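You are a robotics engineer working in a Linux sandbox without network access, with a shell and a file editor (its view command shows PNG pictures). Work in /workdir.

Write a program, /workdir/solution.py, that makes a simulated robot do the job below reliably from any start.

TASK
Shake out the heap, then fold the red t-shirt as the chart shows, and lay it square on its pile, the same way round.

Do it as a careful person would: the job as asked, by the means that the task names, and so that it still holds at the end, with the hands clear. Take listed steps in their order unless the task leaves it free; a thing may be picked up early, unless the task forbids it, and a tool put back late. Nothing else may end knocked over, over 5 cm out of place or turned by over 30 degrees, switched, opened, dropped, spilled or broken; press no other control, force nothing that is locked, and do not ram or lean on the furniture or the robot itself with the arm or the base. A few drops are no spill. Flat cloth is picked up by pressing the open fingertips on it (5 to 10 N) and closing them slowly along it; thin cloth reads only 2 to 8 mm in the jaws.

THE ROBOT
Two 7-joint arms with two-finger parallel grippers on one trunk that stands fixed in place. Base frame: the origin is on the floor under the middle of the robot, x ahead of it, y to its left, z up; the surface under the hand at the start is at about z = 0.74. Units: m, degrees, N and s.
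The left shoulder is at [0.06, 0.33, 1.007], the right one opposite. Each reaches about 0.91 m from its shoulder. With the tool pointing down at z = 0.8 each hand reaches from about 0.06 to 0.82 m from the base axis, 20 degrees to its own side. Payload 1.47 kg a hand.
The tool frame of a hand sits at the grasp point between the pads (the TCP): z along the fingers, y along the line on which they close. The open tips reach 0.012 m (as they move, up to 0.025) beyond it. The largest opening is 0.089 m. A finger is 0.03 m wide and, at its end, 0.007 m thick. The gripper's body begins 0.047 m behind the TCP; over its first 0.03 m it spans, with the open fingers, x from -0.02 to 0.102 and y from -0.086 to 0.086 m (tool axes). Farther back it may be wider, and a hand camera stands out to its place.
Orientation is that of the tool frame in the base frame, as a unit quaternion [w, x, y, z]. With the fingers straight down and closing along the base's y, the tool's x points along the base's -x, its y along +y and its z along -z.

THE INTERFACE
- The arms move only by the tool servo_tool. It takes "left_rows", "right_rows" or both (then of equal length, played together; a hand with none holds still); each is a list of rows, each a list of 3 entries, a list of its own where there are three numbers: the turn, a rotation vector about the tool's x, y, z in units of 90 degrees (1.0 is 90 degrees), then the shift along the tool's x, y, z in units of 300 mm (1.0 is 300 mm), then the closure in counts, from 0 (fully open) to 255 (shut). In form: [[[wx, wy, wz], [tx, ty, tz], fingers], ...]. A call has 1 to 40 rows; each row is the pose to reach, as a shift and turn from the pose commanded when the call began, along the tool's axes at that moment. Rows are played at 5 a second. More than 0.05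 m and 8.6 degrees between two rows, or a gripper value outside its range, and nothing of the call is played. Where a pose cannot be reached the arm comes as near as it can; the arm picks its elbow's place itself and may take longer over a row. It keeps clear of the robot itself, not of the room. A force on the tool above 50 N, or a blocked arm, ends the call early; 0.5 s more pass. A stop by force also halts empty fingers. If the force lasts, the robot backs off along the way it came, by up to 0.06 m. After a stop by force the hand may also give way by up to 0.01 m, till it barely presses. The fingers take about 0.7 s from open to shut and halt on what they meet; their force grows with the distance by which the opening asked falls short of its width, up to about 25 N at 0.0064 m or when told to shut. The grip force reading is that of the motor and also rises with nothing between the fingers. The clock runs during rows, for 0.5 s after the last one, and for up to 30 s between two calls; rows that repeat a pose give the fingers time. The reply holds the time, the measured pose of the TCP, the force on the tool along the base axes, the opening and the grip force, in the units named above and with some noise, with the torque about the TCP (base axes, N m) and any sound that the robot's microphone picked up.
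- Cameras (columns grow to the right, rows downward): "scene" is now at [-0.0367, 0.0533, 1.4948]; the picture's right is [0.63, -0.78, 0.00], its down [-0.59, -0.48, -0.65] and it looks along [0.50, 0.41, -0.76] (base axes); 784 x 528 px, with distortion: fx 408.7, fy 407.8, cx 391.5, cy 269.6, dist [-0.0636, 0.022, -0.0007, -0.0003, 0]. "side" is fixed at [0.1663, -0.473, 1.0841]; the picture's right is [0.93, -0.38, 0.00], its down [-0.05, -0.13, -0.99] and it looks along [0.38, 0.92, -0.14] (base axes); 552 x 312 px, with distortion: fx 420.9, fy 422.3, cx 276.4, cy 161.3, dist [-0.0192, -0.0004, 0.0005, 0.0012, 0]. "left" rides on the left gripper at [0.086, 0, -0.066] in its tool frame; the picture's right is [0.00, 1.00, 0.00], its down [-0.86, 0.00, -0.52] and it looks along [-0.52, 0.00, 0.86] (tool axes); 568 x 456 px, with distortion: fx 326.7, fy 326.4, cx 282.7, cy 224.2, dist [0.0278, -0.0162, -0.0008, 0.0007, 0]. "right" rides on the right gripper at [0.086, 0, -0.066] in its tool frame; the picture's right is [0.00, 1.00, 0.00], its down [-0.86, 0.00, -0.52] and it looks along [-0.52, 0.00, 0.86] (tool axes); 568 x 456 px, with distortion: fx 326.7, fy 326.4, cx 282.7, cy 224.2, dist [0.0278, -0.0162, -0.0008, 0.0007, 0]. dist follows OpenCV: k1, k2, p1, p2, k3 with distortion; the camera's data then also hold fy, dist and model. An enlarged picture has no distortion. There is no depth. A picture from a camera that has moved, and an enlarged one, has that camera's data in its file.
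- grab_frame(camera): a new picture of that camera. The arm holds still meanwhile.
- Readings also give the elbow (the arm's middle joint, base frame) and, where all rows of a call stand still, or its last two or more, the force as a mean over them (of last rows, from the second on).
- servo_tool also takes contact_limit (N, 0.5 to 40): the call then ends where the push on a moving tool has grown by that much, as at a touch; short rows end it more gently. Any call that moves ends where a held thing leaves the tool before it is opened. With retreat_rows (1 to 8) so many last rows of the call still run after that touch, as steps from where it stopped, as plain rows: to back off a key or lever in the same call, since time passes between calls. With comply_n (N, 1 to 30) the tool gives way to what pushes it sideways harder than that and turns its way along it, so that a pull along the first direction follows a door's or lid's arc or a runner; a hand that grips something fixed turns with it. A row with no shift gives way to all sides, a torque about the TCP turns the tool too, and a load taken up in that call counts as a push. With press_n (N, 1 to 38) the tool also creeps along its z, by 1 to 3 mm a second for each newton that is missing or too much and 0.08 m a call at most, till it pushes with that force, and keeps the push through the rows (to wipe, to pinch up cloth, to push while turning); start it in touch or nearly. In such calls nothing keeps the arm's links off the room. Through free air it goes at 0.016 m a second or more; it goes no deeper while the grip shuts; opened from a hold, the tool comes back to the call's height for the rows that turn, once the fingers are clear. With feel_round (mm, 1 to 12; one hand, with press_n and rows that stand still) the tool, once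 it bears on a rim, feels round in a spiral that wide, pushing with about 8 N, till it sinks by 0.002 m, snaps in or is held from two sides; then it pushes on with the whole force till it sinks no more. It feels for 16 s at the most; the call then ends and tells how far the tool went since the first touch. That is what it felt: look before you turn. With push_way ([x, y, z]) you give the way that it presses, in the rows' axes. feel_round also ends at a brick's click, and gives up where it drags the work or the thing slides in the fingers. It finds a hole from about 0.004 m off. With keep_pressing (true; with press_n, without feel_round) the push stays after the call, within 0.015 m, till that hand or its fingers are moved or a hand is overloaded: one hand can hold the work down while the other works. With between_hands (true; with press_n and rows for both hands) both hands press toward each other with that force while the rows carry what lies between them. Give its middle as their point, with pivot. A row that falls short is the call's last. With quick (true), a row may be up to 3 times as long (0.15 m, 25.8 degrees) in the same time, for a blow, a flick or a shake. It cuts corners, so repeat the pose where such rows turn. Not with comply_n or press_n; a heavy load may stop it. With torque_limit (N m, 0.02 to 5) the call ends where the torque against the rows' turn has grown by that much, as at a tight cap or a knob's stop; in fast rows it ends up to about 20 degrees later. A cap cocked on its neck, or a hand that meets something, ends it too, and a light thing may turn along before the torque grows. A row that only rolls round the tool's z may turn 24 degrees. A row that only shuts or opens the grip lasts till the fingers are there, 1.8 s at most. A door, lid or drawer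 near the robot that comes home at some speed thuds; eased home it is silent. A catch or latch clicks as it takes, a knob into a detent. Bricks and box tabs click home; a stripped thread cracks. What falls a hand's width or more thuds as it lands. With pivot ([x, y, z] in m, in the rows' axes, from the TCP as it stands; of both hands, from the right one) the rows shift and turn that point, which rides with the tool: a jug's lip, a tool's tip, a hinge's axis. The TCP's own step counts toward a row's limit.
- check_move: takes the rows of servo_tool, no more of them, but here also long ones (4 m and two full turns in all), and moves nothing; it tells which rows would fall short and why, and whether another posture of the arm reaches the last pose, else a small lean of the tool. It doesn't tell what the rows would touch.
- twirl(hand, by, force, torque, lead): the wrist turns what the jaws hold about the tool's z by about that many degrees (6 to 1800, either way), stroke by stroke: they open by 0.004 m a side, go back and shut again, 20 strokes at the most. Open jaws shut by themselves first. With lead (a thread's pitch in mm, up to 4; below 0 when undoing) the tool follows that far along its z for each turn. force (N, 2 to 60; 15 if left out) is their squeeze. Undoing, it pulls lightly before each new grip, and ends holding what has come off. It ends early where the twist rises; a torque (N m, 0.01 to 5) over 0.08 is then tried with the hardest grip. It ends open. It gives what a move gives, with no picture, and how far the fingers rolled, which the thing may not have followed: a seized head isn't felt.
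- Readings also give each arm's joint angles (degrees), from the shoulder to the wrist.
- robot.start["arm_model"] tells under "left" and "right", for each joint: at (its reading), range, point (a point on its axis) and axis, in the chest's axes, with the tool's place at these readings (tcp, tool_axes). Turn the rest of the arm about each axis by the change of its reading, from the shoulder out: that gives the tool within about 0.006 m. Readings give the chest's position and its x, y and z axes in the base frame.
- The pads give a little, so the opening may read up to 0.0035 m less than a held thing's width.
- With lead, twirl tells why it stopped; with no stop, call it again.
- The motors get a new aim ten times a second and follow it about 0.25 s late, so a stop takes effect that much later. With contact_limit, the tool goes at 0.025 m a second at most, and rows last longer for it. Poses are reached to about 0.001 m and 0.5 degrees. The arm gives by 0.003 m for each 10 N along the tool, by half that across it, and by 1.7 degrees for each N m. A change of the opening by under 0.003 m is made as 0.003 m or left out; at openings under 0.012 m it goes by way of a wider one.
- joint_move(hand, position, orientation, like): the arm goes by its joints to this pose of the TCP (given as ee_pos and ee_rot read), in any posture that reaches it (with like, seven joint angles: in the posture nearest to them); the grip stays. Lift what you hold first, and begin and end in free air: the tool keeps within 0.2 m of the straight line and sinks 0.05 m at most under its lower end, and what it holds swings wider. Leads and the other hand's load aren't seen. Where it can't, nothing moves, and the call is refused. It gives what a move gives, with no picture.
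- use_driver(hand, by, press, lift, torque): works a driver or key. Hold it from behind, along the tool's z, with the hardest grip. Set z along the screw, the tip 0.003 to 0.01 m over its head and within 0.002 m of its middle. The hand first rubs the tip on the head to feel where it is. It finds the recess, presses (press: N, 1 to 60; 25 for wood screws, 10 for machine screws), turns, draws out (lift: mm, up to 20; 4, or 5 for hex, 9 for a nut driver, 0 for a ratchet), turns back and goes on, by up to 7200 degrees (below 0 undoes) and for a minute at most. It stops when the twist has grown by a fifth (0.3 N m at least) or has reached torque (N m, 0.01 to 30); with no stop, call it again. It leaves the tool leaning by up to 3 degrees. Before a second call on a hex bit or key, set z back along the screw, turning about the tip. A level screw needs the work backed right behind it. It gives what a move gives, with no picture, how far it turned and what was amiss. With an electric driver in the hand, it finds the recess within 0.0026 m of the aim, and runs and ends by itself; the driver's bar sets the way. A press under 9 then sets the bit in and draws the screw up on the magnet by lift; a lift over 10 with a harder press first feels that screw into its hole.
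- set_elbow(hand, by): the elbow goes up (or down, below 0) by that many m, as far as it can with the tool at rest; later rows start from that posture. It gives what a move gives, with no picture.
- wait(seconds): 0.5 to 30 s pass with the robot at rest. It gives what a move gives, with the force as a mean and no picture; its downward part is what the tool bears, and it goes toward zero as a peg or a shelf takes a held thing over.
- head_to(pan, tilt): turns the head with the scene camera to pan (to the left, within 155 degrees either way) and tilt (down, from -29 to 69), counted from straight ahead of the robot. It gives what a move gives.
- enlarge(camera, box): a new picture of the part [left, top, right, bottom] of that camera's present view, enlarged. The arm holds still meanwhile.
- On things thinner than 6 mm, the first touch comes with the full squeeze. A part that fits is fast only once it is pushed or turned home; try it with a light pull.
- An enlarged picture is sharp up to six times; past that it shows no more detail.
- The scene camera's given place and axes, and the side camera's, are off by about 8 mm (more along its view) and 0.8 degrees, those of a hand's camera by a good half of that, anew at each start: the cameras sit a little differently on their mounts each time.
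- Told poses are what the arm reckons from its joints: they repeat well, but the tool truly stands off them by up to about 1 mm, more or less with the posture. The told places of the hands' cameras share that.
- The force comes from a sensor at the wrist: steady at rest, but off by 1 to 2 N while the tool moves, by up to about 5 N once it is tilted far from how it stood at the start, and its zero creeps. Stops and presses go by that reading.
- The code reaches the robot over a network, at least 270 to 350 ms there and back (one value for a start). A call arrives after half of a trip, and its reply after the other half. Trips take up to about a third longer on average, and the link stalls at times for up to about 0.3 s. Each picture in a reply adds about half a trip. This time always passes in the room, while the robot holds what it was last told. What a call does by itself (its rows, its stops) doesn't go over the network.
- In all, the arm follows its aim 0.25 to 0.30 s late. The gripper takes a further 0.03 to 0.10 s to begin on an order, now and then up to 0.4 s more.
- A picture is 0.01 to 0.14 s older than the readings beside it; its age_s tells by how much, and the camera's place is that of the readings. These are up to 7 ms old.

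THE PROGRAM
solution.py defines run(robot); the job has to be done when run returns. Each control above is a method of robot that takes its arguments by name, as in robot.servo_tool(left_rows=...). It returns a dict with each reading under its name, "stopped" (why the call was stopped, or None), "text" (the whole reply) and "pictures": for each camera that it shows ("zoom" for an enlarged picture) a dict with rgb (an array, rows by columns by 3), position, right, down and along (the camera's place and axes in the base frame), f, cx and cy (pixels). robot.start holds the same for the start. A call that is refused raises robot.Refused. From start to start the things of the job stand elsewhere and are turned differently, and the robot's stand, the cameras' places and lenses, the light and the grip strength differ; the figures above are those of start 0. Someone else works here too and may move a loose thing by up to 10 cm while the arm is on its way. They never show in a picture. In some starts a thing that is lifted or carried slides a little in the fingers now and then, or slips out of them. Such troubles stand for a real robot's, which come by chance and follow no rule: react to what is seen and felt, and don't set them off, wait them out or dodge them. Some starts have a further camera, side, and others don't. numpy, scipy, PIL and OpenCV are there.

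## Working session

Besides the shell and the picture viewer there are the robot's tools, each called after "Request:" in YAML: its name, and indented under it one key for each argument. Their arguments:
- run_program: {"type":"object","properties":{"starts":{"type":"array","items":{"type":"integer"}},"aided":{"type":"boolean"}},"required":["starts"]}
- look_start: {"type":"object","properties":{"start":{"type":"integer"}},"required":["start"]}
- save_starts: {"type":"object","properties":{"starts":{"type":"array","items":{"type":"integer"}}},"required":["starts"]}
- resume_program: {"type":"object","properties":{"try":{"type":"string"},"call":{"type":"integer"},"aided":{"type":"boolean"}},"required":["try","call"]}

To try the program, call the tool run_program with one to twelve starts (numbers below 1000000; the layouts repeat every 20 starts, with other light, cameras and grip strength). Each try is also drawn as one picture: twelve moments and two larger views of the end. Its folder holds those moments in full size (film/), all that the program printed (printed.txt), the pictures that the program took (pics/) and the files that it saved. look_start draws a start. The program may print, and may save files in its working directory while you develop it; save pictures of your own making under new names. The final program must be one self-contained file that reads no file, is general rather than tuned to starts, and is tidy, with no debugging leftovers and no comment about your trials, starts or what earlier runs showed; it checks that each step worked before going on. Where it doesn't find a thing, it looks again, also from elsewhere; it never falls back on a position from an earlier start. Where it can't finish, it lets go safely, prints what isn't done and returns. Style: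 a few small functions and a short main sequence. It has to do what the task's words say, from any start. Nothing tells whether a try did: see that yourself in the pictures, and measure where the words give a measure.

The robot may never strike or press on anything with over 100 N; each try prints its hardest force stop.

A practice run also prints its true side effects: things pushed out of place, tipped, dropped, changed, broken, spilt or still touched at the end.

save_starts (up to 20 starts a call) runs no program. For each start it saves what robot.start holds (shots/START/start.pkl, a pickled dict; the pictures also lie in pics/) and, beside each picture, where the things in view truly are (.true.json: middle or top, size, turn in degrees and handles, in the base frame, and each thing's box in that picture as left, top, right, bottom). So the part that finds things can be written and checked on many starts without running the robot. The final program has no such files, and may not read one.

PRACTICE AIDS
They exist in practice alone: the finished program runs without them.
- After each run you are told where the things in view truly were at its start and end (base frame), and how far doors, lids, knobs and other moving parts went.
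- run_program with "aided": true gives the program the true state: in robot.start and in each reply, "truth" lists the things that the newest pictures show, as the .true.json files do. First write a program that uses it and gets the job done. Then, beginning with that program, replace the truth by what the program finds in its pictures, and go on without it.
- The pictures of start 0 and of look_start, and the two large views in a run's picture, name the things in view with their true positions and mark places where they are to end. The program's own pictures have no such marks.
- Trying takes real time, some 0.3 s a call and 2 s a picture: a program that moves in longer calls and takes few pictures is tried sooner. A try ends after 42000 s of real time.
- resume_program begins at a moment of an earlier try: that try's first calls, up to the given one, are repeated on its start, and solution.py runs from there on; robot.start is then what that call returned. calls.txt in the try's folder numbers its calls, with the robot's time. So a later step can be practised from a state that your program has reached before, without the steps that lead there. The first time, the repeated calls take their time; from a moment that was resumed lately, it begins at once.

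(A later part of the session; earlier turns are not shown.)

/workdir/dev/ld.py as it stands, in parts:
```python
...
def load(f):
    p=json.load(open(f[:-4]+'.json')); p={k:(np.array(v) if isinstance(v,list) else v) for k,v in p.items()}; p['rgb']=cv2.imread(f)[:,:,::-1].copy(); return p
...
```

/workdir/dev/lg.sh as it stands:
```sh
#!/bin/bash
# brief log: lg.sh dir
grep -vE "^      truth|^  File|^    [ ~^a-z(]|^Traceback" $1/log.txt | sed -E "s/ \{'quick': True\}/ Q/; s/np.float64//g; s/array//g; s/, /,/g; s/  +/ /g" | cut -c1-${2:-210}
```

```bash
cd /workdir && ls runs | tail -30 && ls runs/009_start14 runs/009_start14/pics | head -80 && cat dev/tv.py dev/ld.py dev/mont.py && dev/lg.sh runs/009_start14 170
```

```text
005_start6
005_start7
005_start8
005_start9
006_start0
007_start0
008_start0
008_start1
008_start11
008_start14
008_start2
008_start3
008_start4
008_start5
008_start6
008_start7
008_start8
008_start9
009_start0
009_start1
009_start11
009_start14
009_start2
009_start3
009_start4
009_start5
009_start6
009_start7
009_start8
009_start9
runs/009_start14:
calls.txt
film
film.png
log.txt
pics
printed.txt
solution.py

runs/009_start14/pics:
000_left.json
000_left.png
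000_right.json
000_right.png
000_scene.json
000_scene.png
000_side.json
000_side.png
006_left.json
006_left.png
009_left.json
009_left.png
011_left.json
011_left.png
014_left.json
014_left.png
037_left.json
037_left.png
045_scene.json
045_scene.png
046_side.json
046_side.png
049_side.json
049_side.png
053_left.json
053_left.png
054_side.json
054_side.png
060_side.json
060_side.png
064_left.json
064_left.png
070_side.json
070_side.png
074_left.json
074_left.png
080_side.json
080_side.png
084_left.json
084_left.png
090_side.json
090_side.png
094_left.json
094_left.png
100_side.json
100_side.png
103_left.json
103_left.png
104_side.json
104_side.png
110_side.json
110_side.png
114_left.json
114_left.png
115_side.json
115_side.png
121_scene.json
121_scene.png
122_side.json
122_side.png
126_left.json
126_left.png
127_scene.json
127_scene.png
128_side.json
128_side.png
"""Top views: tv.py cols width box pics..."""
import sys; sys.path.insert(0,'/workdir/dev')
from ld import *
def tv(f,box=(0.17,0.77,0.15,0.78),z=0.006,res=0.001):
    G=np.dstack(np.meshgrid(np.arange(box[1],box[0],-res),np.arange(box[3],box[2],-res),indexing='ij')); im=rectify(load(f),np.dstack([G,np.full(G.shape[:2],TABLE+z)]))[:,:,::-1].copy()
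    m=np.percentile(im,97); im=np.clip(255*(im/m)**0.8*0.92,0,255).astype(np.uint8)
    for x in np.arange(-0.2,1.1,0.1):
        for y in np.arange(-0.2,1.1,0.1): cv2.circle(im,(int((box[3]-y)/res),int((box[1]-x)/res)),2,(255,80,0),-1)
    return im
if __name__=='__main__':
    fs=sys.argv[4:]; box=(0.17,0.77,0.15,0.78) if sys.argv[3]=='-' else eval(sys.argv[3])
    mont([tv(f,box[:4],*box[4:]) for f in fs],'/workdir/dev/m1.png',int(sys.argv[1]),int(sys.argv[2]),[f.replace('runs/','').replace('/pics','').replace('_left.png','').replace('start','s') for f in fs])
"""Loads the dev program's functions and real pictures."""
import sys, json, glob, os; sys.path.insert(0,'/workdir/dev')
from mont import mont
_d=os.getcwd(); os.chdir('/tmp')
exec(''.join(open(f'/workdir/dev/p/{f}.py').read() for f in ('a_motion','b_sight','c_job','z_dev','v'))); os.chdir(_d)
def load(f):
    p=json.load(open(f[:-4]+'.json')); p={k:(np.array(v) if isinstance(v,list) else v) for k,v in p.items()}; p['rgb']=cv2.imread(f)[:,:,::-1].copy(); return p
def top(p,h=0.006,skew=(0,0)): return rectify(p,np.dstack([PLAN,np.full(PLAN.shape[:2],TABLE+h)]),skew)
def show(im): return np.ascontiguousarray(im[::-1,::-1,::-1])
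import sys, cv2, numpy as np
def mont(files, out, cols=3, w=520, labels=None):
    ims=[]
    for i,f in enumerate(files):
        im=cv2.imread(f) if isinstance(f,str) else f
        h=int(im.shape[0]*w/im.shape[1]); im=cv2.resize(im,(w,h),interpolation=cv2.INTER_AREA)
        lab = labels[i] if labels else (f[-28:] if isinstance(f,str) else str(i))
        cv2.putText(im,lab,(4,14),cv2.FONT_HERSHEY_SIMPLEX,0.45,(0,0,0),3); cv2.putText(im,lab,(4,14),cv2.FONT_HERSHEY_SIMPLEX,0.45,(0,255,255),1)
        ims.append(im)
    H=max(i.shape[0] for i in ims)
    rows=(len(ims)+cols-1)//cols
    M=np.zeros((rows*H,cols*w,3),np.uint8)
    for i,im in enumerate(ims):
        M[(i//cols)*H:(i//cols)*H+im.shape[0],(i%cols)*w:(i%cols+1)*w]=im
    cv2.imwrite(out,M)
if __name__=='__main__':
    mont(sys.argv[4:],sys.argv[1],int(sys.argv[2]),int(sys.argv[3]))
{'asym': 1,'press': 0,'shake': 0.08,'hem_in': 0.022,'swing': 0,'gap': 0.024,'inset': 0.013,'par': 0,'lean': 0,'strip_in': 0.022,'hands': 2,'rise': 0.15,'end': 1,'dig': 15
 t9.8 r23 n3 |l [0.411 0.2 1.254] e1 F[0.1,-0.2,-0.3] o0.0888 q[0,-32,16,104,2,84,16] |r [ 0.4 -0.219 1.071] e1 F[-0.2,0.1,0.2] o0.0888 q[16,-24,1,121,0,82,-3]
 t12.5 r31 n7 Q |l [0.42 0.032 1.184] e1 F[0.3,-0.5,0.4] o0.0888 q[27,-12,1,98,22,81,-61] |r [ 0.4 -0.219 1.071] e1 F[0.1,0.3,0.2] o0.0888 q[16,-24,1,121,0,82,-3]
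 t15.7 r39 n10 Q |l [0.427 0.05 1.184] e1 F[-0.3,-0.2,-0.4] o0.0888 q[3,-2,48,84,-24,97,89] |r [ 0.4 -0.22 1.071] e1 F[0.5,0.2,-0.1] o0.0888 q[16,-24,1,121,0,82,-3]
pile Pile(frame=Frame(origin=([0.419,0.041]),angle=(2.6022143363952637)),size=([0.22 ,0.181]),height=(0.04734449182525713)) skew [-0. -0.002]
 t18.4 r46 n6 Q |l [0.45 0.471 1.254] e1 F[0.1,-0.3,-0.4] o0.0888 q[5,-26,-20,99,-2,81,-15] |r [ 0.4 -0.219 1.071] e1 F[0.2,-0.1,0.2] o0.0888 q[16,-23,1,121,0,83,-2]
 hem misfit 2.4 None
ends [[0.492 0.32 ]
 [0.372 0.531]] [92.41058032244314,-60.36791656232919]
 t22.2 r69 n12 Q |l [0.382 0.514 0.766] e1 F[0.1,-0.3,0.2] o0.0448 q[1,4,-36,148,28,33,-29] |r [0.49 0.34 0.771] e1 F[0.1,-0.8,0.4] o0.0448 q[46,63,16,60,1,34,-2]
 t23.4 r84 n2 |l [0.382 0.513 0.752] e0 F[0.1,-0.4,0.4] o0.0448 q[1,7,-35,148,33,32,-33] |r [0.492 0.34 0.758] e2 F[-0.1,-1.0,0.5] o0.0448 q[46,65,16,59,1,33,-3]
 t25.1 r147 n4 |l [0.393 0.494 0.746] e1 F[-0.3,0.2,2.4] o0.0028 q[3,7,-33,148,36,30,-32] |r [0.48 0.35 0.75] e1 F[0.4,-1.2,2.2] o0.002 q[47,65,16,60,1,30,-2]
 t27.7 r242 n8 Q |l [0.438 0.483 1.201] e0 F[0.0,-0.3,0.1] o0.0028 q[7,4,-40,69,13,117,-42] |r [0.402 0.317 1.208] e1 F[0.2,-1.1,0.6] o0.002 q[56,24,7,61,1,55,56]
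 t28.9 r280 n2 |l [0.443 0.507 1.2 ] e1 F[0.1,-0.1,-0.2] o0.0028 q[12,-4,-35,77,-2,106,-37] |r [0.397 0.293 1.208] e1 F[0.3,-0.8,-0.3] o0.002 q[58,22,6,60,-3,62,58]
 t30.0 r315 n1 |l [0.448 0.531 1.201] e1 F[0.0,0.0,-0.6] o0.0028 q[10,0,-38,73,0,107,-42] |r [0.392 0.269 1.207] e1 F[0.3,-1.0,0.2] o0.002 q[57,20,6,60,-3,68,57]
 t31.0 r346 n1 |l [0.453 0.556 1.201] e1 F[-0.3,-0.3,0.0] o0.0028 q[6,5,-40,68,4,108,-47] |r [0.386 0.244 1.206] e1 F[0.3,-0.4,-0.6] o0.002 q[57,21,6,57,-3,76,57]
 t32.0 r374 n1 |l [0.456 0.567 1.201] e1 F[0.0,-0.5,0.1] o0.0028 q[4,8,-41,66,6,108,-49] |r [0.384 0.232 1.206] e1 F[0.4,-0.8,-0.1] o0.002 q[56,20,6,56,-3,79,56]
 t33.4 r410 n1 |l [0.459 0.58 1.201] e1 F[-0.2,-0.5,-0.2] o0.0028 q[2,11,-42,63,8,109,-51] |r [0.381 0.22 1.205] e1 F[0.0,-0.5,0.1] o0.002 q[56,20,6,56,-3,81,56]
 t34.5 r438 n1 |l [0.461 0.592 1.201] e1 F[-0.2,-0.7,-0.2] o0.0028 q[-1,13,-42,60,10,110,-54] |r [0.379 0.207 1.205] e1 F[0.6,-0.5,-0.4] o0.002 q[56,19,6,56,-2,84,55]
 t35.5 r463 n1 |l [0.464 0.604 1.2 ] e1 F[-0.3,-1.7,-0.3] o0.0028 q[-4,16,-42,56,12,111,-56] |r [0.375 0.196 1.204] e1 F[0.0,1.2,-0.1] o0.002 q[55,19,6,55,-2,87,55]
 t36.5 r491 n1 |l [0.466 0.615 1.2 ] e2 F[-0.7,-4.0,0.1] o0.0028 q[-8,19,-42,52,14,113,-57] |r [0.374 0.185 1.204] e2 F[1.6,3.7,-0.4] o0.002 q[55,19,5,54,-2,90,54]
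 t38.9 r566 n8 Q |l [0.469 0.612 1.2 ] e5 F[-0.5,-4.3,0.5] o0.0028 q[-7,19,-42,53,14,112,-57] |r [0.373 0.182 1.211] e7 F[1.1,2.3,1.1] o0.002 q[54,19,6,54,-3,90,55]
 t42.4 r653 n13 Q |l [0.62 0.635 0.779] e2 F[-0.5,-3.1,1.4] o0.0028 q[-7,47,-30,82,26,58,-57] |r [0.527 0.206 0.784] e5 F[0.3,3.5,0.3] o0.002 q[46,55,6,62,-5,58,46]
 t43.4 r679 n1 |l [0.618 0.628 0.775] e1 F[-0.4,-1.8,0.1] o0.0028 q[-6,47,-30,83,26,57,-57] |r [0.53 0.211 0.778] e2 F[0.6,1.5,0.0] o0.0016 q[46,56,5,61,-5,57,46]
 t46.5 r717 n6 |l [0.618 0.629 0.895] e0 F[-0.1,-0.1,0.0] o0.05 q[-5,39,-34,76,22,71,-54] |r [0.527 0.207 0.895] e1 F[0.1,-0.2,0.0] o0.05 q[46,50,6,54,-5,71,46]
 t49.6 r724 n7 Q |l [0.45 0.47 1.255] e0 F[-0.3,-0.3,-0.2] o0.0888 q[11,-27,-24,98,-5,82,-13] |r [ 0.4 -0.221 1.071] e1 F[-0.1,0.1,0.2] o0.0884 q[27,-24,-8,121,-3,83,1]
 hem misfit 0.57 (([0.372,0.65 ]),([0.295,0.34 ]))
 t53.5 r739 n13 Q |l [0.388 0.625 0.758] e1 F[-0.1,-0.1,0.0] o0.0352 q[-12,16,-29,134,14,33,24] |r [0.322 0.355 0.761] e2 F[0.1,-0.7,0.2] o0.0356 q[61,58,14,62,-15,51,0]
 t54.7 r755 n2 |l [0.389 0.625 0.744] e1 F[-0.2,-0.3,0.5] o0.0352 q[-13,18,-28,134,16,31,22] |r [0.321 0.354 0.746] e1 F[0.1,-0.2,1.8] o0.0356 q[61,60,14,63,-15,49,0]
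 t56.3 r796 n4 |l [0.407 0.621 0.743] e2 F[-0.9,-0.3,2.8] o0.0048 q[-12,20,-27,132,17,32,24] |r [0.337 0.351 0.745] e3 F[-0.2,0.3,3.7] o0.0036 q[60,60,14,62,-15,49,-2]
 t59.9 r929 n9 Q |l [0.459 0.533 1.26 ] e2 F[-0.2,-0.3,-0.2] o0.0048 q[-12,18,-28,38,10,126,42] |r [0.382 0.265 1.266] e2 F[0.4,-1.0,-0.2] o0.0036 q[48,17,18,60,-7,65,-9]
 t63.7 r1064 n8 Q |l [0.459 0.533 1.26 ] e2 F[0.0,-0.2,-0.3] o0.0048 q[-12,18,-28,38,10,126,42] |r [0.381 0.264 1.266] e2 F[0.3,-1.1,-0.2] o0.0036 q[48,17,19,60,-8,65,-9]
 print cells 12
 t70.0 r1331 n22 Q |l [0.658 0.474 0.748] e0 F[-0.2,-0.2,0.6] o0.0048 q[2,44,-19,90,17,50,50] |r [0.581 0.205 0.751] e1 F[0.0,-1.3,2.9] o0.0036 q[38,60,14,62,-16,46,-21]
 t73.0 r1397 n7 |l [0.658 0.474 0.895] e1 F[0.0,-0.1,0.2] o0.0348 q[3,32,-22,82,13,68,53] |r [0.575 0.199 0.896] e2 F[-0.4,-0.6,0.1] o0.0348 q[37,49,16,58,-14,62,-22]
 t76.0 r1404 n7 Q |l [0.45 0.468 1.255] e2 F[0.0,-0.3,-0.3] o0.0884 q[14,-27,-25,98,-7,82,-12] |r [ 0.399 -0.22 1.068] e2 F[0.5,-0.4,0.4] o0.0888 q[17,-24,1,122,0,82,-2]
place Frame(origin=([0.235,0.45 ]),angle=-16.0) frame Frame(origin=([0.23 ,0.452]),angle=(-14.835273907601596)) missing 0.03605551275463989 light 0
 t79.8 r1424 n10 Q |l [0.395 0.583 0.758] e1 F[-0.1,-0.2,0.0] o0.024 q[18,17,-53,139,25,33,-102]
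 t81.0 r1441 n2 |l [0.395 0.583 0.744] e1 F[-0.2,-0.1,2.4] o0.024 q[16,20,-51,138,31,32,-106]
 t82.7 r1478 n4 |l [0.388 0.576 0.744] e4 F[1.5,0.8,5.9] o0.0048 q[17,19,-51,141,30,30,-105]
fold_in [0.133 0.179] held 0.11943559320650506 0.15793052345130024 travel 0.06993052345130024
 t84.7 r1517 n6 |l [0.354 0.453 0.756] e1 F[0.4,-0.1,0.4] o0.0028 q[33,-9,-60,159,-18,26,-56]
 t87.3 r1550 n7 |l [0.353 0.454 0.896] e1 F[-0.1,-0.2,0.1] o0.03 q[22,-36,-42,149,-26,62,-47]
 t89.3 r1555 n6 Q |l [0.45 0.471 1.256] e1 F[-0.1,-0.5,-0.5] o0.0888 q[18,-28,-28,98,-9,82,-10] |r [ 0.399 -0.221 1.069] e2 F[0.0,-0.2,0.3] o0.0888 q[17,-24,1,121,0,82,-2
side 1 [0.079,0.099,0.095,0.092,0.091,0.091,0.087,0.107,0.131,0.14] [0.377 0.147]
 t92.9 r1566 n11 Q |l [0.629 0.485 0.759] e1 F[0.0,-0.3,0.0] o0.0244 q[11,41,-31,97,26,49,-46]
 t94.1 r1578 n2 |l [0.63 0.485 0.744] e1 F[-0.4,-0.6,2.7] o0.0244 q[10,42,-30,98,27,48,-47]
 t95.7 r1608 n4 |l [0.627 0.474 0.744] e3 F[0.0,0.8,4.3] o0.0028 q[11,41,-30,99,27,47,-46]
fold_in [0.377 0.147] held 0.37749606246856743 0.12175486552992454 travel 0.033754865529924544
 t97.7 r1646 n6 |l [0.61 0.412 0.755] e1 F[-0.2,0.0,0.9] o0.0028 q[20,35,-32,107,26,45,-40]
 t100.4 r1695 n7 |l [0.609 0.412 0.895] e1 F[0.2,-0.4,-0.3] o0.03 q[23,22,-37,101,15,62,-34]
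 t102.4 r1704 n6 Q |l [0.451 0.471 1.255] e1 F[-0.1,-0.2,-0.3] o0.0888 q[24,-30,-31,98,-12,83,-8] |r [ 0.399 -0.221 1.068] e2 F[0.6,-0.1,0.2] o0.0888 q[17,-24,1,122,0,82,
side 1 [0.081,0.1,0.095,0.093,0.092,0.09,0.084,0.083,0.086,0.077] [0.052 0.102]
 t105.9 r1725 n11 Q |l [0.309 0.251 0.758] e2 F[0.0,-0.1,0.1] o0.024 q[22,-17,-6,171,-4,26,37]
 t107.1 r1748 n2 |l [0.312 0.248 0.746] e3 F[-1.1,0.7,5.2] o0.0244 q[23,-13,-6,170,-4,23,38]
 t108.7 r1781 n4 |l [0.31 0.258 0.746] e5 F[0.4,-2.1,6.3] o0.0048 q[22,-14,-7,172,-4,22,35]
fold_in [ 0.137 -0.187] held 0.12403220337599656 -0.16541526921401212 travel 0.07741526921401212
 t110.9 r1823 n6 |l [0.344 0.395 0.755] e1 F[0.0,-0.5,0.4] o0.0024 q[9,-11,-24,165,-10,25,10]
 t113.5 r1869 n7 |l [0.342 0.396 0.895] e0 F[-0.1,-0.2,-0.3] o0.0304 q[7,-36,-19,155,-12,60,14]
 t115.5 r1875 n6 Q |l [0.45 0.471 1.256] e1 F[0.1,-0.4,-0.4] o0.0888 q[15,-28,-26,98,-7,82,-11] |r [ 0.399 -0.221 1.069] e2 F[0.4,0.0,0.5] o0.0888 q[17,-24,1,121,0,82,-2]
side -1 [0.101,0.117,0.11,0.108,0.108,0.11,0.135,0.151,0.161,0.129] [ 0.37 -0.167]
 t119.1 r1886 n11 Q |l [0.545 0.209 0.759] e1 F[0.0,-0.2,0.2] o0.024 q[25,22,-11,122,7,36,-6]
 t120.3 r1898 n2 |l [0.545 0.209 0.744] e1 F[-0.4,-0.3,3.0] o0.024 q[25,24,-11,122,7,35,-6]
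 t121.9 r1927 n4 |l [0.549 0.219 0.744] e4 F[-0.3,-1.7,4.8] o0.0048 q[23,24,-11,122,8,35,-8]
fold_in [ 0.366 -0.167] held 0.36639773640942885 -0.14241768556548035 travel 0.05441768556548035
 t123.9 r1968 n6 |l [0.571 0.311 0.755] e0 F[-0.2,-0.2,0.7] o0.0048 q[16,25,-15,119,10,38,-20]
 t126.6 r2007 n7 |l [0.572 0.311 0.894] e1 F[-0.1,-0.3,-0.2] o0.0304 q[18,11,-17,112,4,58,-15]
 t128.6 r2011 n6 Q |l [0.451 0.47 1.254] e1 F[0.1,-0.5,-0.3] o0.0888 q[11,-26,-24,98,-5,82,-13] |r [ 0.399 -0.221 1.069] e2 F[0.6,-0.2,0.1] o0.0888 q[17,-24,1,121,0,82,-2
side -1 [0.101,0.117,0.111,0.109,0.108,0.108,0.111,0.111,0.101,0.093] [ 0.289 -0.114]
 t132.1 r2027 n11 Q |l [0.483 0.281 0.758] e0 F[0.0,-0.3,0.1] o0.024 q[17,11,-10,138,4,31,-11]
 t133.3 r2042 n2 |l [0.484 0.281 0.745] e2 F[-0.8,-0.2,4.0] o0.024 q[17,14,-10,138,4,29,-11]
 t135.1 r2070 n4 |l [0.488 0.291 0.745] e4 F[0.0,-1.3,5.8] o0.0036 q[16,14,-10,137,6,29,-14]
fold_in [ 0.289 -0.114] held 0.2892148896189891 -0.08856470718265469 travel 0.0005647071826546946
 t137.1 r2098 n6 |l [0.494 0.322 0.755] e0 F[-0.2,-0.4,0.2] o0.0036 q[13,13,-11,136,5,31,-18]
 t139.8 r2127 n7 |l [0.494 0.322 0.895] e1 F[0.1,-0.4,-0.1] o0.03 q[13,-4,-12,129,-1,55,-13]
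 t141.8 r2130 n6 Q |l [0.451 0.47 1.255] e1 F[0.3,-0.3,-0.3] o0.0888 q[8,-26,-22,98,-3,82,-14] |r [ 0.399 -0.221 1.069] e2 F[0.5,0.1,-0.1] o0.0888 q[17,-24,1,122,0,82,-2]
spots {'left': Spot(xy=([0.626,0.407]),inward=(165.1647260923984)),'right': Spot(xy=([0.594,0.294]),inward=(165.1647260923984))}
 t146.1 r2144 n12 Q |l [0.625 0.407 0.761] e1 F[0.1,-0.4,0.2] o0.0404 q[1,38,-16,95,26,58,47] |r [0.594 0.294 0.765] e1 F[0.7,-1.4,-0.2] o0.04 q[40,66,14,58,-9,26,-7]
 t147.3 r2160 n2 |l [0.626 0.407 0.748] e1 F[-0.3,0.0,3.5] o0.0404 q[1,40,-16,95,26,56,47] |r [0.594 0.294 0.753] e3 F[0.6,-1.6,2.5] o0.04 q[40,67,14,58,-10,24,-7]
 t149.4 r2196 n4 |l [0.608 0.411 0.749] e4 F[0.6,-0.7,5.6] o0.0064 q[1,37,-16,100,26,54,45] |r [0.58 0.305 0.754] e6 F[1.3,-2.3,5.3] o0.0044 q[42,67,13,58,-9,25,-5]
 t153.6 r2283 n16 |l [0.298 0.493 0.766] e1 F[0.1,-0.4,0.8] o0.006 q[-6,-6,-33,156,6,41,31] |r [0.268 0.387 0.766] e0 F[0.9,-0.6,0.4] o0.004 q[67,59,11,61,-12,48,23]
 t156.2 r2333 n6 |l [0.3 0.5 0.894] e1 F[0.1,-0.5,0.2] o0.03 q[-9,-25,-30,145,-4,67,42] |r [0.266 0.38 0.895] e1 F[0.2,-0.6,0.4] o0.03 q[67,49,13,57,-11,62,22]
 t158.7 r2343 n8 Q |l [0.391 0.418 1.135] e2 F[0.0,-0.5,-0.3] o0.0888 q[13,-50,-19,133,-14,70,-1] |r [ 0.398 -0.219 1.073] e4 F[0.6,-0.4,0.2] o0.0888 q[34,-24,-12,121,-5,
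spots {'left': Spot(xy=([0.429,0.469]),inward=(165.1647260923984)),'right': Spot(xy=([0.393,0.32 ]),inward=(165.1647260923984))}
 t162.9 r2366 n12 Q |l [0.429 0.469 0.772] e0 F[0.0,-0.4,0.5] o0.0556 q[-3,19,-19,124,9,59,47] |r [0.392 0.32 0.772] e1 F[0.0,-0.7,0.9] o0.0552 q[53,58,8,62,15,53,-27]
 t164.1 r2393 n2 |l [0.429 0.469 0.758] e1 F[0.1,-0.5,0.4] o0.0556 q[-4,20,-18,124,10,57,46] |r [0.392 0.32 0.757] e1 F[0.2,-0.5,1.4] o0.0552 q[53,60,8,62,15,51,-27]
 t165.7 r2451 n4 |l [0.404 0.477 0.751] e5 F[1.2,-1.3,7.4] o0.008 q[-9,10,-18,140,20,40,31] |r [0.367 0.328 0.752] e5 F[0.8,0.1,5.1] o0.0076 q[65,54,-2,71,6,42,-14]
 t171.0 r2599 n22 |l [0.536 0.122 1.019] e2 F[0.1,-0.8,-0.3] o0.0076 q[3,4,16,102,12,70,106] |r [ 0.542 -0.03 1.021] e1 F[0.7,0.0,-0.1] o0.0072 q[41,13,-17,90,16,73,-70]
 t175.1 r2715 n12 |l [0.335 0.113 0.804] e1 F[0.8,-0.6,2.0] o0.0076 q[19,-18,34,173,30,-1,114] |r [ 0.342 -0.039 0.806] e2 F[1.2,-0.2,0.7] o0.0072 q[22,-7,18,160,-47,2,-4
 t177.3 r2761 n6 |l [0.322 0.121 0.89 ] e1 F[0.4,-0.7,-0.5] o0.0444 q[21,-47,28,171,27,29,116] |r [ 0.329 -0.047 0.893] e2 F[1.3,-0.8,-0.8] o0.0452 q[50,-28,-2,162,-19,22
 t179.7 r2770 n8 Q |l [0.429 0.04 1.084] e1 F[0.0,-0.5,-0.4] o0.0888 q[20,-18,23,120,-11,59,47] |r [ 0.399 -0.219 1.073] e3 F[0.5,0.0,-0.1] o0.0888 q[30,-24,-10,120,-4,83
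```

```bash
cd /workdir && python3 dev/tv.py 4 480 - runs/009_start14/pics/{037,053,064,074,084,094,103,114}_left.png
```

```text
(no output)
```

View /workdir/dev/m1.png

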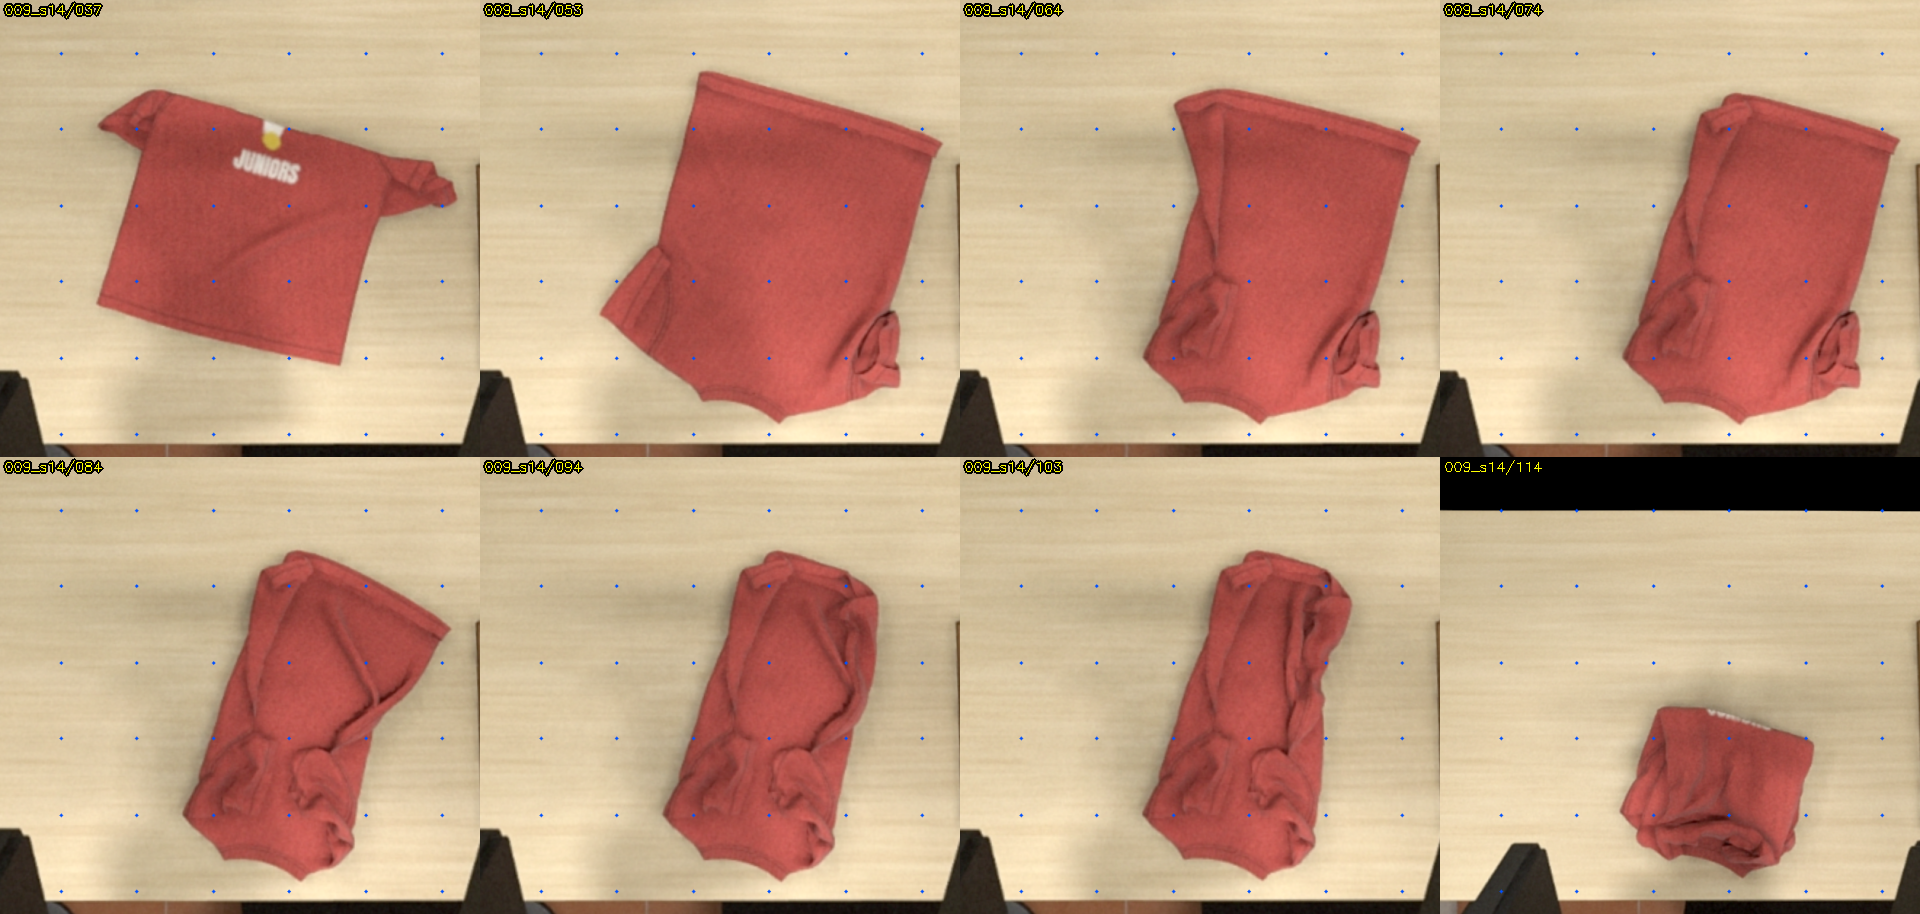

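```bash
cd /workdir && grep "truth" runs/009_start14/log.txt | tail -4 | cut -c1-700; cat runs/009_start14/printed.txt | cut -c1-600 | head; python3 - <<'E'
import json
d=json.load(open('/workdir/shots/14/pics/000_scene.true.json')) if __import__('os').path.exists('/workdir/shots/14/pics/000_scene.true.json') else None
print(json.dumps(d)[:2200])
E
wc -l dev/*.py; sed -n 1,200p dev/mock.py | cut -c1-220
```

```text
      truth [[0.508, 0.145, 0.854], [0.528, -0.004, 0.833], [0.54, 0.03, 0.931], [0.519, 0.082, 0.91]] neck [0.539, 0.051, 0.851] open 0.11 top 1.048 {}
      truth [[0.476, 0.151, 0.777], [0.506, -0.008, 0.795], [0.413, 0.032, 0.813], [0.433, 0.081, 0.802]] neck [0.497, 0.049, 0.802] open 0.28 top 0.832 {}
      truth [[0.476, 0.151, 0.777], [0.506, -0.008, 0.795], [0.413, 0.032, 0.813], [0.433, 0.081, 0.802]] neck [0.497, 0.049, 0.802] open 0.28 top 0.832 {}
      truth [[0.476, 0.151, 0.777], [0.506, -0.008, 0.795], [0.413, 0.032, 0.813], [0.433, 0.081, 0.802]] neck [0.497, 0.049, 0.802] open 0.28 top 0.832 {}
{"time_s": 0.0, "things": [{"name": "red t-shirt", "centre": [0.443, 0.434, 0.772], "corners": [[0.342, 0.485, 0.744], [0.491, 0.317, 0.748], [0.541, 0.39, 0.742], [0.372, 0.534, 0.744]], "top_z": 0.851, "own_corners": [[0.364, 0.43, 0.741], [0.436, 0.439, 0.741], [0.492, 0.336, 0.741], [0.388, 0.511, 0.741]], "lies_open": 0.2, "neck": [0.527, 0.412, 0.745], "box": [325, 226, 435, 302]}, {"name": "folded red t-shirt", "centre": [0.419, 0.039, 0.779], "size": [0.189, 0.229, 0.021], "yaw": -87.0, "tilt": 0, "foot_top_z": [0.769, 0.79], "box": [480, 308, 605, 439]}, {"name": "folded red t-shirt", "centre": [0.43, 0.044, 0.758], "size": [0.189, 0.229, 0.021], "yaw": -90.0, "tilt": 0, "foot_top_z": [0.746, 0.77], "box": [475, 314, 563, 438]}, {"name": "shirt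 board", "centre": [0.424, 0.044, 0.746], "size": [0.22, 0.27, 0.012], "yaw": -88.0, "tilt": 0, "foot_top_z": [0.74, 0.752], "box": [453, 294, 616, 466]}]}
  231 dev/cloth.py
   13 dev/e1.py
   20 dev/e2.py
   17 dev/e3.py
   97 dev/e4.py
  161 dev/jit.py
   24 dev/kin.py
    9 dev/ld.py
  101 dev/lib.py
  223 dev/mock.py
   45 dev/mock0.py
   17 dev/mont.py
    8 dev/ov.py
   16 dev/t.py
   12 dev/tv.py
   33 dev/vis.py
 1027 total
"""Stand-in robot + cloth + cameras for development."""
import sys, os, pickle, json, runpy, time, numpy as np, cv2
sys.path.insert(0,'/workdir/dev')
from kin import *
from cloth import *
from scipy.spatial.transform import Slerp
H=('left','right')
GS=[0,80,130,170,210,255]
ext=lambda g:float(np.interp(g,GS,[0.0122,0.0208,0.0237,0.0249,0.0253,0.0245])); opn=lambda g:float(np.interp(g,GS,[0.089,0.061,0.0435,0.0296,0.0155,0]))
g_of=lambda o:float(np.interp(-o,[-0.089,-0.061,-0.0435,-0.0296,-0.0155,0],GS))
def rz(a): return Rot.from_euler('z',a,degrees=True).as_matrix()
def texture():
    t=np.zeros((2,450,480,3),np.uint8); t[:]=(178,52,46); px=lambda p:np.int32(np.round(np.array(p)*[1000,-1000]+[240,10]))
    for k in (0,1):
        cv2.line(t[k],px((-.15,-.407)),px((.15,-.407)),(150,40,38),2); cv2.ellipse(t[k],px((0,0)),(62,55 if k==0 else 30),0,0,180,(150,40,38),2)
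    cv2.fillPoly(t[0],[px([(-.023,-.085),(.023,-.085),(.01,-.137),(-.01,-.137)])],(225,210,195)); cv2.circle(t[0],px((0,-.147)),11,(205,165,50),-1)
    cv2.putText(t[0],'JUNIORS',px((-.042,-.192)),0,0.66,(220,195,180),3); return t
TEX=texture()
BOXT=i32([[0,1,3],[0,3,2],[4,5,7],[4,7,6],[0,1,5],[0,5,4],[2,3,7],[2,7,6],[0,2,6],[0,6,4],[1,3,7],[1,7,5]]); BOXV=np.array([[x,y,z] for z in(-1,1) for y in(-1,1) for x in(-1,1)],float)
def heap(c,seed):
    rng=np.random.default_rng(seed); X=c.P*[1,1,c.h*0.55]+[0,0.17,0.003]; like=seed<100
    if seed>=200:
        if seed%2: X=X*[-1,1,-1]+[0,0,0.006]
        return (X+[0,0.04,0])@rz(-105).T+[0.02,0.05,0]
    if seed%2 and not like: X=X*[-1,1,-1]+[0,0,0.006]
    c.set(X+ORG); c.boxes([]); go=lambda n:[c.advance() for _ in range(n)]
    if like:
        ks=[np.linalg.norm(c.P[:,:2]-[k*0.2,-0.146+rng.uniform(-.02,.02)],axis=1)<0.016 for k in(-1,1)]
        for v,n in (((-0.01,0,0.3),120),((0,0,0),40),((-0.005,0.02,-0.3),112)):
            for k,m in zip((-1,1),ks): c.w[m]=0; c.kv[m,:3]=np.array(v)*[k,1,1]
            go(n)
    else:
        k=np.linalg.norm(c.P[:,:2]-[rng.uniform(-.1,.1),rng.uniform(-.3,-.1)],axis=1)<0.012; c.w[k]=0
        for v,n in ((0.3,110),(-0.25,100)): c.kv[k,2]=v; go(n)
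    c.w[:]=1; c.kv[:]=0; go(100)
    X=c.X-ORG; X[:,:2]-=X[:,:2].mean(0); return X@rz(120).T
class Refused(Exception): pass
class Mock:
    Refused=Refused
    def __init__(s,i,seed=0,turn=None,state=None,slip=0,**kw):
        s.rng=np.random.default_rng(i*100+seed); s.start=pickle.load(open(f'/workdir/shots/{i%20}/start.pkl','rb')); s.pics0=s.start['pictures']; s.slip=slip
        s.things=json.load(open(f'/workdir/shots/{i%20}/pics/000_scene.true.json'))['things']
        s.pile=[t for t in s.things if t['name'].startswith(('folded','shirt board'))]
        s.c=Cloth(**{**dict(bend=0.012),**kw}); s.t=0; s.n=0; s.head=s.start['head pan, tilt']; s.head0=list(s.head); s.film=[]; s.maxf=0; s.calm=0; s.busy=0
        if state is None:
            f=f'/workdir/dev/heap{seed}.npy'
            if not os.path.exists(f): np.save(f,heap(s.c,seed))
            if turn is None: turn=0
            state=np.load(f)@rz(turn).T+[0.44,0.43,0.74]
        s.c.set(state)
        s.q={h:np.array(s.start[h+'_joint angles']) for h in H}; s.cmd={h:fk(h,s.q[h]) for h in H}; s.cur={h:[np.r_[s.cmd[h][0],s.cmd[h][1].ravel()]]*2 for h in H}
        s.g={h:0. for h in H}; s.gc={h:0. for h in H}; s.held={h:None for h in H}; s.under={h:None for h in H}; s.gmax={h:255 for h in H}; s.fb={}
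        s.cerr={k:(s.rng.normal(0,0.0025,3),Rot.from_rotvec(s.rng.normal(0,0.0045,3)).as_matrix()) for k in('left','right','scene','side')}
        s.pb=[(np.array(t['centre'])*[1,1,0]+[0,0,np.mean(t['foot_top_z'])],rz(t['yaw']),np.r_[t['size'][:2],np.ptp(t['foot_top_z'])]/2,np.zeros(3),0.6,True) for t in s.pile]
        s.start.update(s.reply()); s.start['pictures']={k:s.render(k) for k in s.pics0}
    def pose(s,h):
        a=s.cur[h][1]; U,_,V=np.linalg.svd(a[3:].reshape(3,3)); return a[:3].copy(),U@V
    def fingers(s,h):
        p,R=s.pose(h); o=opn(s.g[h]); L=ext(s.g[h])
        return [(p+R@[0,k*(o/2+0.0035),L-0.025],R,np.array([0.014,0.0035,0.025])) for k in(-1,1)]
    def ground(s,p):
        z=0.74
        for o,R,hs,*_ in s.pb:
            if np.all(np.abs((p-o)@R)[:2]<hs[:2]): z=max(z,o[2]+hs[2])
        return z
    def low(s,h):
        pts=np.concatenate([o+(BOXV[4:]*hs)@R.T for o,R,hs in s.fingers(h)]); return min(p[2]-s.ground(p) for p in pts)
    def layers(s,ids):
        if not len(ids): return 0
        from scipy.sparse.csgraph import connected_components
        P=s.c.P[ids]*[1,1,0.1]; return connected_components(np.linalg.norm(P[:,None]-P,axis=2)<0.02)[0]
    def tick(s,aim):
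        c=s.c; dt=0.01; s.t+=dt; X=None; bs=list(s.pb); c.kv[:]=0; near=False; c.lift=None
        for h in H:
            a,b=s.cur[h]; a=a+(np.r_[aim[h][0],aim[h][1].ravel()]-a)*0.1; b=b+(a-b)*0.1; s.cur[h]=[a,b]
            if X is None: X=c.X
            if s.held[h] is None and np.abs(X-b[:3]).max(1).min()>0.09:
                s.g[h]+=np.clip(s.gc[h]-s.g[h],-3.6,3.6); s.fb[h]=None
                if b[2]<0.83: s.maxf=max(s.maxf,-s.low(h)*3300)
                continue
            near=True; p,R=s.pose(h); g0=s.g[h]; s.g[h]=min(g0+np.clip(s.gc[h]-g0,-3.6,3.6),s.gmax[h]); g=s.g[h]; fb=s.fingers(h); old=s.fb.get(h) or fb; s.fb[h]=fb
            if p[2]<0.83: s.maxf=max(s.maxf,-s.low(h)*3300)
            L=(X-p)@R; o=opn(g); e=ext(g)
            if g>g0 and s.held[h] is None:
                if s.under[h] is None:
                    s.under[h]=[]
                    for k in(-1,1):
                        m=(np.abs(L[:,0])<0.019)&(np.abs(L[:,1]*k-o/2-0.0035)<0.0075)&(L[:,2]>e-0.004)&(L[:,2]<e+0.03); ids=np.nonzero(m)[0]
                        tipz=(p+R@[0,k*(o/2+0.0035),e])[2]
                        ids=ids[X[ids,2]>tipz-0.012] if len(ids) and X[ids,2].max()>tipz-0.0035 else ids[:0]
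                        s.under[h].append((k,ids,X[ids]-(p+R@[0,k*o/2,e])))
                for k,ids,rel in s.under[h]:
                    c.w[ids]=0; c.kv[ids,:2]=((p+R@[0,k*o/2,e]+rel-X[ids])/dt*0.5)[:,:2]
                mid=np.nonzero((np.abs(L[:,0])<0.019)&(np.abs(L[:,1])<o/2)&(L[:,2]>e-0.04)&(L[:,2]<e+0.012))[0]; c.v[mid,2]+=0.14*(L[mid,2]>e-0.008)
                ins=mid[L[mid,2]<e+0.002]; n=s.layers(ins)
                if o<=max(0.006,n*0.0038) and len(ins):
                    for k,ids,rel in s.under[h]: c.w[ids]=1
                    s.under[h]=None; s.held[h]=(ins,L[ins]); s.gmax[h]=g; s.thick=getattr(s,'thick',{}); s.thick[h]=max(0.0033,n*0.002)
            if s.under[h] is not None and (g<g0 or g>=254 or s.low(h)>0.03):
                for k,ids,rel in s.under[h]: c.w[ids]=1
                s.under[h]=None
            if s.held[h] is not None:
                ids,rel=s.held[h]
                if g<s.gmax[h]-8 or s.rng.random()<s.slip*dt: c.w[ids]=1; s.held[h]=None; s.gmax[h]=255
                else: c.w[ids]=0; c.kv[ids,:3]=(p+rel@R.T-X[ids])/dt
            for (o1,R1,hs),(o0,_,_) in zip(fb,old): bs.append((o0,R1,hs,(o1-o0)/dt,0.5,False))
        if near or s.calm<30:
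            c.boxes(bs); c.advance(); s.busy+=dt; s.calm=s.calm+1 if np.percentile(np.abs(c.v[::7]).max(1),98)<0.012 else 0
        if s.filming and round(s.t*100)%50==0 and (near or s.calm<30): s.film.append(s.view())
    filming=False
    def idle(s,t):
        for _ in range(int(t*100)): s.tick(s.cmd)
    def truth(s):
        c=s.c; X=c.X; r=lambda p:np.round(p,3).tolist()
        return [dict(name='red t-shirt',centre=r(X.mean(0)),top_z=r(X[:,2].max()),lies_open=0,neck=r(X[c.vid(0,-.014)]),own_corners=[r(X[c.vid(u*k,v)]) for u,v in(HALF[5],HALF[2]) for k in(-1,1)])]+s.pile
    def reply(s,stopped=None):
        r={'time':round(s.t,1),'stopped':stopped,'text':'','pictures':{},'head pan, tilt':s.head}; T=np.zeros(3)
        if all(s.held[h] is not None for h in H):
            a,b=[s.held[h][0] for h in H]; X=s.c.X; ex=(np.linalg.norm(X[a][:,None]-X[b],axis=2)-np.linalg.norm(s.c.P[a][:,None,:2]-s.c.P[b][:,:2],axis=2)).max()
            d=X[a].mean(0)-X[b].mean(0); T=d/np.linalg.norm(d)*max(0,ex)*350
        for h in H:
            P,R=s.pose(h); q=Rot.from_matrix(R).as_quat(); f=T*(1 if h=='right' else -1)+[0,0,max(0,0.003-s.low(h))*2000]+s.rng.normal(0,0.4,3)
            r.update({h+'_ee_pos':P.round(4).tolist(),h+'_ee_rot':[q[3],q[0],q[1],q[2]],h+'_joint angles':s.q[h].round(1).tolist(),h+'_ft_force':f.round(1).tolist(),h+'_mean force':f.round(1).tolist(),
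                      h+'_opening':round(s.thick[h] if s.held[h] is not None else opn(s.g[h]),4),h+'_grip_force':20.0*(s.g[h]>200)})
        r['truth']=s.truth(); return r
    def rows(s,h,rows,quick):
        k=3 if quick else 1; p0,R0=s.cmd[h]; out=[(p0,R0,s.gc[h])]; q=s.q[h]; bad=None
        if not 1<=len(rows)<=40: raise Refused('rows')
        for i,(w,t,g) in enumerate(rows):
            p=p0+R0@np.array(t)*0.3; R=R0@Rot.from_rotvec(np.array(w)*np.pi/2).as_matrix()
            if k<9 and quick is not None and (np.linalg.norm(p-out[-1][0])>0.05*k or np.degrees(Rot.from_matrix(out[-1][1].T@R).magnitude())>8.6*k or not 0<=g<=255): raise Refused(f'row {i} too long')
            q2,e=ik(h,p,R,q,40); out.append((p,R,g))
            if e>0.003 and not bad: bad=f'{h} hand would fall short: row {i+1} by {e:.3f} at {p.round(3)} q {q2.round()}'
            if np.abs(q2-q).max()>45 and quick is not None: print('  MOCK joint jump',h,round(s.t,1),q.round(),q2.round())
            q=q2
        return out,q,bad
    def check_move(s,**kw):
        s.idle(0.35); bad=[s.rows(h,kw[h+'_rows'],None)[2] for h in H if kw.get(h+'_rows')]
        return {'text':'; '.join(b for b in bad if b) or 'All rows can be reached','stopped':None}
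    def servo_tool(s,quick=False,contact_limit=None,press_n=None,**kw):
        tr={}; s.n+=1
        for h in H:
            if kw.get(h+'_rows'):
                tr[h],s.q[h],bad=s.rows(h,kw[h+'_rows'],quick)
                if bad: print('  MOCK',round(s.t,1),bad)
        s.idle(0.18); had={h:s.held[h] is not None for h in H}; stop=None; aim=dict(s.cmd); creep={h:0 for h in H}
        for i in range(len(next(iter(tr.values())))-1):
            n=20
            if contact_limit: n=max(20,int(max(np.linalg.norm(t[i+1][0]-t[i][0]) for t in tr.values())/0.025*100))
            if all(np.allclose(t[i][0],t[i+1][0],atol=1e-5) for t in tr.values()): n=max(n,int(max(abs(t[i+1][2]-s.g[h])*(s.held[h] is None or t[i+1][2]<s.g[h]) for h,t in tr.items())/3.6))
            for k in range(1,n+1):
                for h,t in tr.items():
                    a,b=t[i],t[i+1]; aim[h]=(a[0]+(b[0]-a[0])*k/n,a[1]+(b[1]-a[1])*k/n); s.gc[h]=a[2]+(b[2]-a[2])*k/n
                if press_n:
                    for h,t in tr.items():
                        if t[i+1][2]<=t[i][2]: creep[h]+=np.clip((s.low(h)-0.0005-0.0012*s.stack(h))*2,-0.02,0.02)*0.01
                        aim[h]=(aim[h][0]+aim[h][1][:,2]*creep[h],aim[h][1])
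                s.tick(aim)
                if contact_limit and any(s.low(h)<0.003+0.0015*s.stack(h)-contact_limit/2000 for h in tr): stop='contact'; break
                if any(had[h] and s.held[h] is None and s.gc[h]>250 for h in H): stop='the held thing left the tool'; break
            if stop: break
        for h,t in tr.items(): s.cmd[h]=s.pose(h) if stop else aim[h]
        s.idle(0.5); r=s.reply(stop); s.idle(0.18); return r
    def stack(s,h):
        p,R=s.pose(h); L=(s.c.X-p)@R; return max(0,s.layers(np.nonzero((np.abs(L[:,0])<0.019)&(np.abs(L[:,1])<opn(s.g[h])/2+0.01)&(np.abs(L[:,2])<0.06))[0])-2)
    def joint_move(s,hand,position,orientation,like=None):
        o=orientation; R=Rot.from_quat([o[1],o[2],o[3],o[0]]).as_matrix(); q,e=ik(hand,np.array(position),R,like if like is not None else s.q[hand],300)
        if e>0.002: raise Refused('joint_move short')
        s.q[hand]=q; s.cmd[hand]=(np.array(position),R); s.cur[hand]=[np.r_[position,R.ravel()]]*2; s.t+=3; s.idle(0.8); return s.reply()
    def head_to(s,pan,tilt): s.head=[pan,tilt]; s.idle(1.3); return s.reply()
    def wait(s,seconds): s.idle(seconds+0.35); return s.reply()
    def camera(s,k):
        p={a:b for a,b in s.pics0[k].items() if a!='rgb'}; p['dist']=np.zeros(5); p['fy']=p['f']
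        if k in H:
            P,R=s.pose(k); p.update(position=P+R@[0.086,0,-0.066],right=R@[0,1,0],down=R@[-0.8555,0,-0.5179],along=R@[-0.5179,0,0.8555])
        if k=='scene':
            R=Rot.from_euler('ZY',s.head,degrees=True).as_matrix(); p.update(along=R[:,0],right=-R[:,1],down=-R[:,2])
        return p,s.pics0[k]['rgb'].shape[:2]
    def draw(s,o,A,f,cx,cy,hh,ww,hide=None):
        zb=np.zeros((hh,ww),'f'); out=np.zeros((hh,ww,4),'f')
        def put(V,T,at):
            d=(V-o)@A; z=np.where(d[:,2]>0.01,1/np.maximum(d[:,2],0.01),-1); RAST(v4(np.c_[f*d[:,0]*z+cx,f*d[:,1]*z+cy,z]),f32(at),i32(T),len(T),zb,out,ww,hh)
        c=s.c; X=c.X; N=np.cross(X[c.T[:,1]]-X[c.T[:,0]],X[c.T[:,2]]-X[c.T[:,0]]); N/=np.linalg.norm(N,axis=1)[:,None]+1e-12
        at=np.zeros((len(c.T),3,4)); at[...,:2]=c.P[c.T][...,:2]; at[...,2]=(0.55+0.45*np.abs(N@[-0.3,-0.1,0.95]))[:,None]; at[...,3]=1+c.side[:,None]; put(X,c.T,at)
        for j,(b,R,hs,*_) in enumerate(s.pb):
            at=np.zeros((12,3,4)); at[...,:2]=(BOXV*hs)[BOXT][...,:2]-[0,hs[1]]; at[...,2]=np.r_[1,1,1,1,[0.6]*8][:,None]; at[...,3]=1 if hs[0]<0.1 else 3; put(b+(BOXV*hs)@R.T,BOXT,at)
        for h in H:
            P,R=s.pose(h)
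            for b,R,hs in s.fingers(h)+([(P+R@[0,0,-0.13],R,np.array([0.03,0.05,0.085]))] if h!=hide else []): put(b+(BOXV*hs)@R.T,BOXT,np.tile([0,0,1,4.],(12,3,1)))
        u,v=np.meshgrid(np.arange(ww),np.arange(hh)); d=np.stack([(u-cx)/f,(v-cy)/f,np.ones((hh,ww))],-1)@A.T; G=o+d*((0.74-o[2])/np.minimum(d[...,2:],-1e-3))
        im=np.where(((G[...,0]>0.19)&(G[...,0]<1)&(G[...,1]>-0.1)&(G[...,1]<1.2))[...,None],np.array([205,172,122.])*(1+0.03*np.sin(G[...,:1]*700+np.sin(G[...,1:2]*40)*3)),[150,88,52.])
        k=np.round(out[...,3]).astype(int); m=(k==1)|(k==2)
        im[m]=TEX[k[m]-1,np.clip((10-out[...,1][m]*1000).astype(int),0,449),np.clip((out[...,0][m]*1000+240).astype(int),0,479)]*out[...,2][m][:,None]; im[k==3]=(150,105,60); im[k==4]=(25,22,20)
        D=np.where(k>0,(o+d/np.maximum(zb,1e-3)[...,None])[...,2],0.74).astype('f'); D[k==4]=0.74
        im*=np.clip(1-45*(cv2.GaussianBlur(D,(0,0),2.5)-D),0.55,1.04)[...,None]
        return np.clip(cv2.GaussianBlur(im,(0,0),0.6)+s.rng.normal(0,1.5,im.shape),0,255).astype(np.uint8)
    def render(s,k):
        p,(hh,ww)=s.camera(k); dp,dR=s.cerr[k]; A=np.stack([p['right'],p['down'],p['along']],1)
        p['rgb']=s.draw(p['position']+A@dp,A@dR,p['f'],p['cx'],p['cy'],hh,ww,k); return p
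    def view(s,o=(-0.15,-0.1,1.25),t=(0.44,0.38,0.85),f=330,hh=240,ww=300):
```

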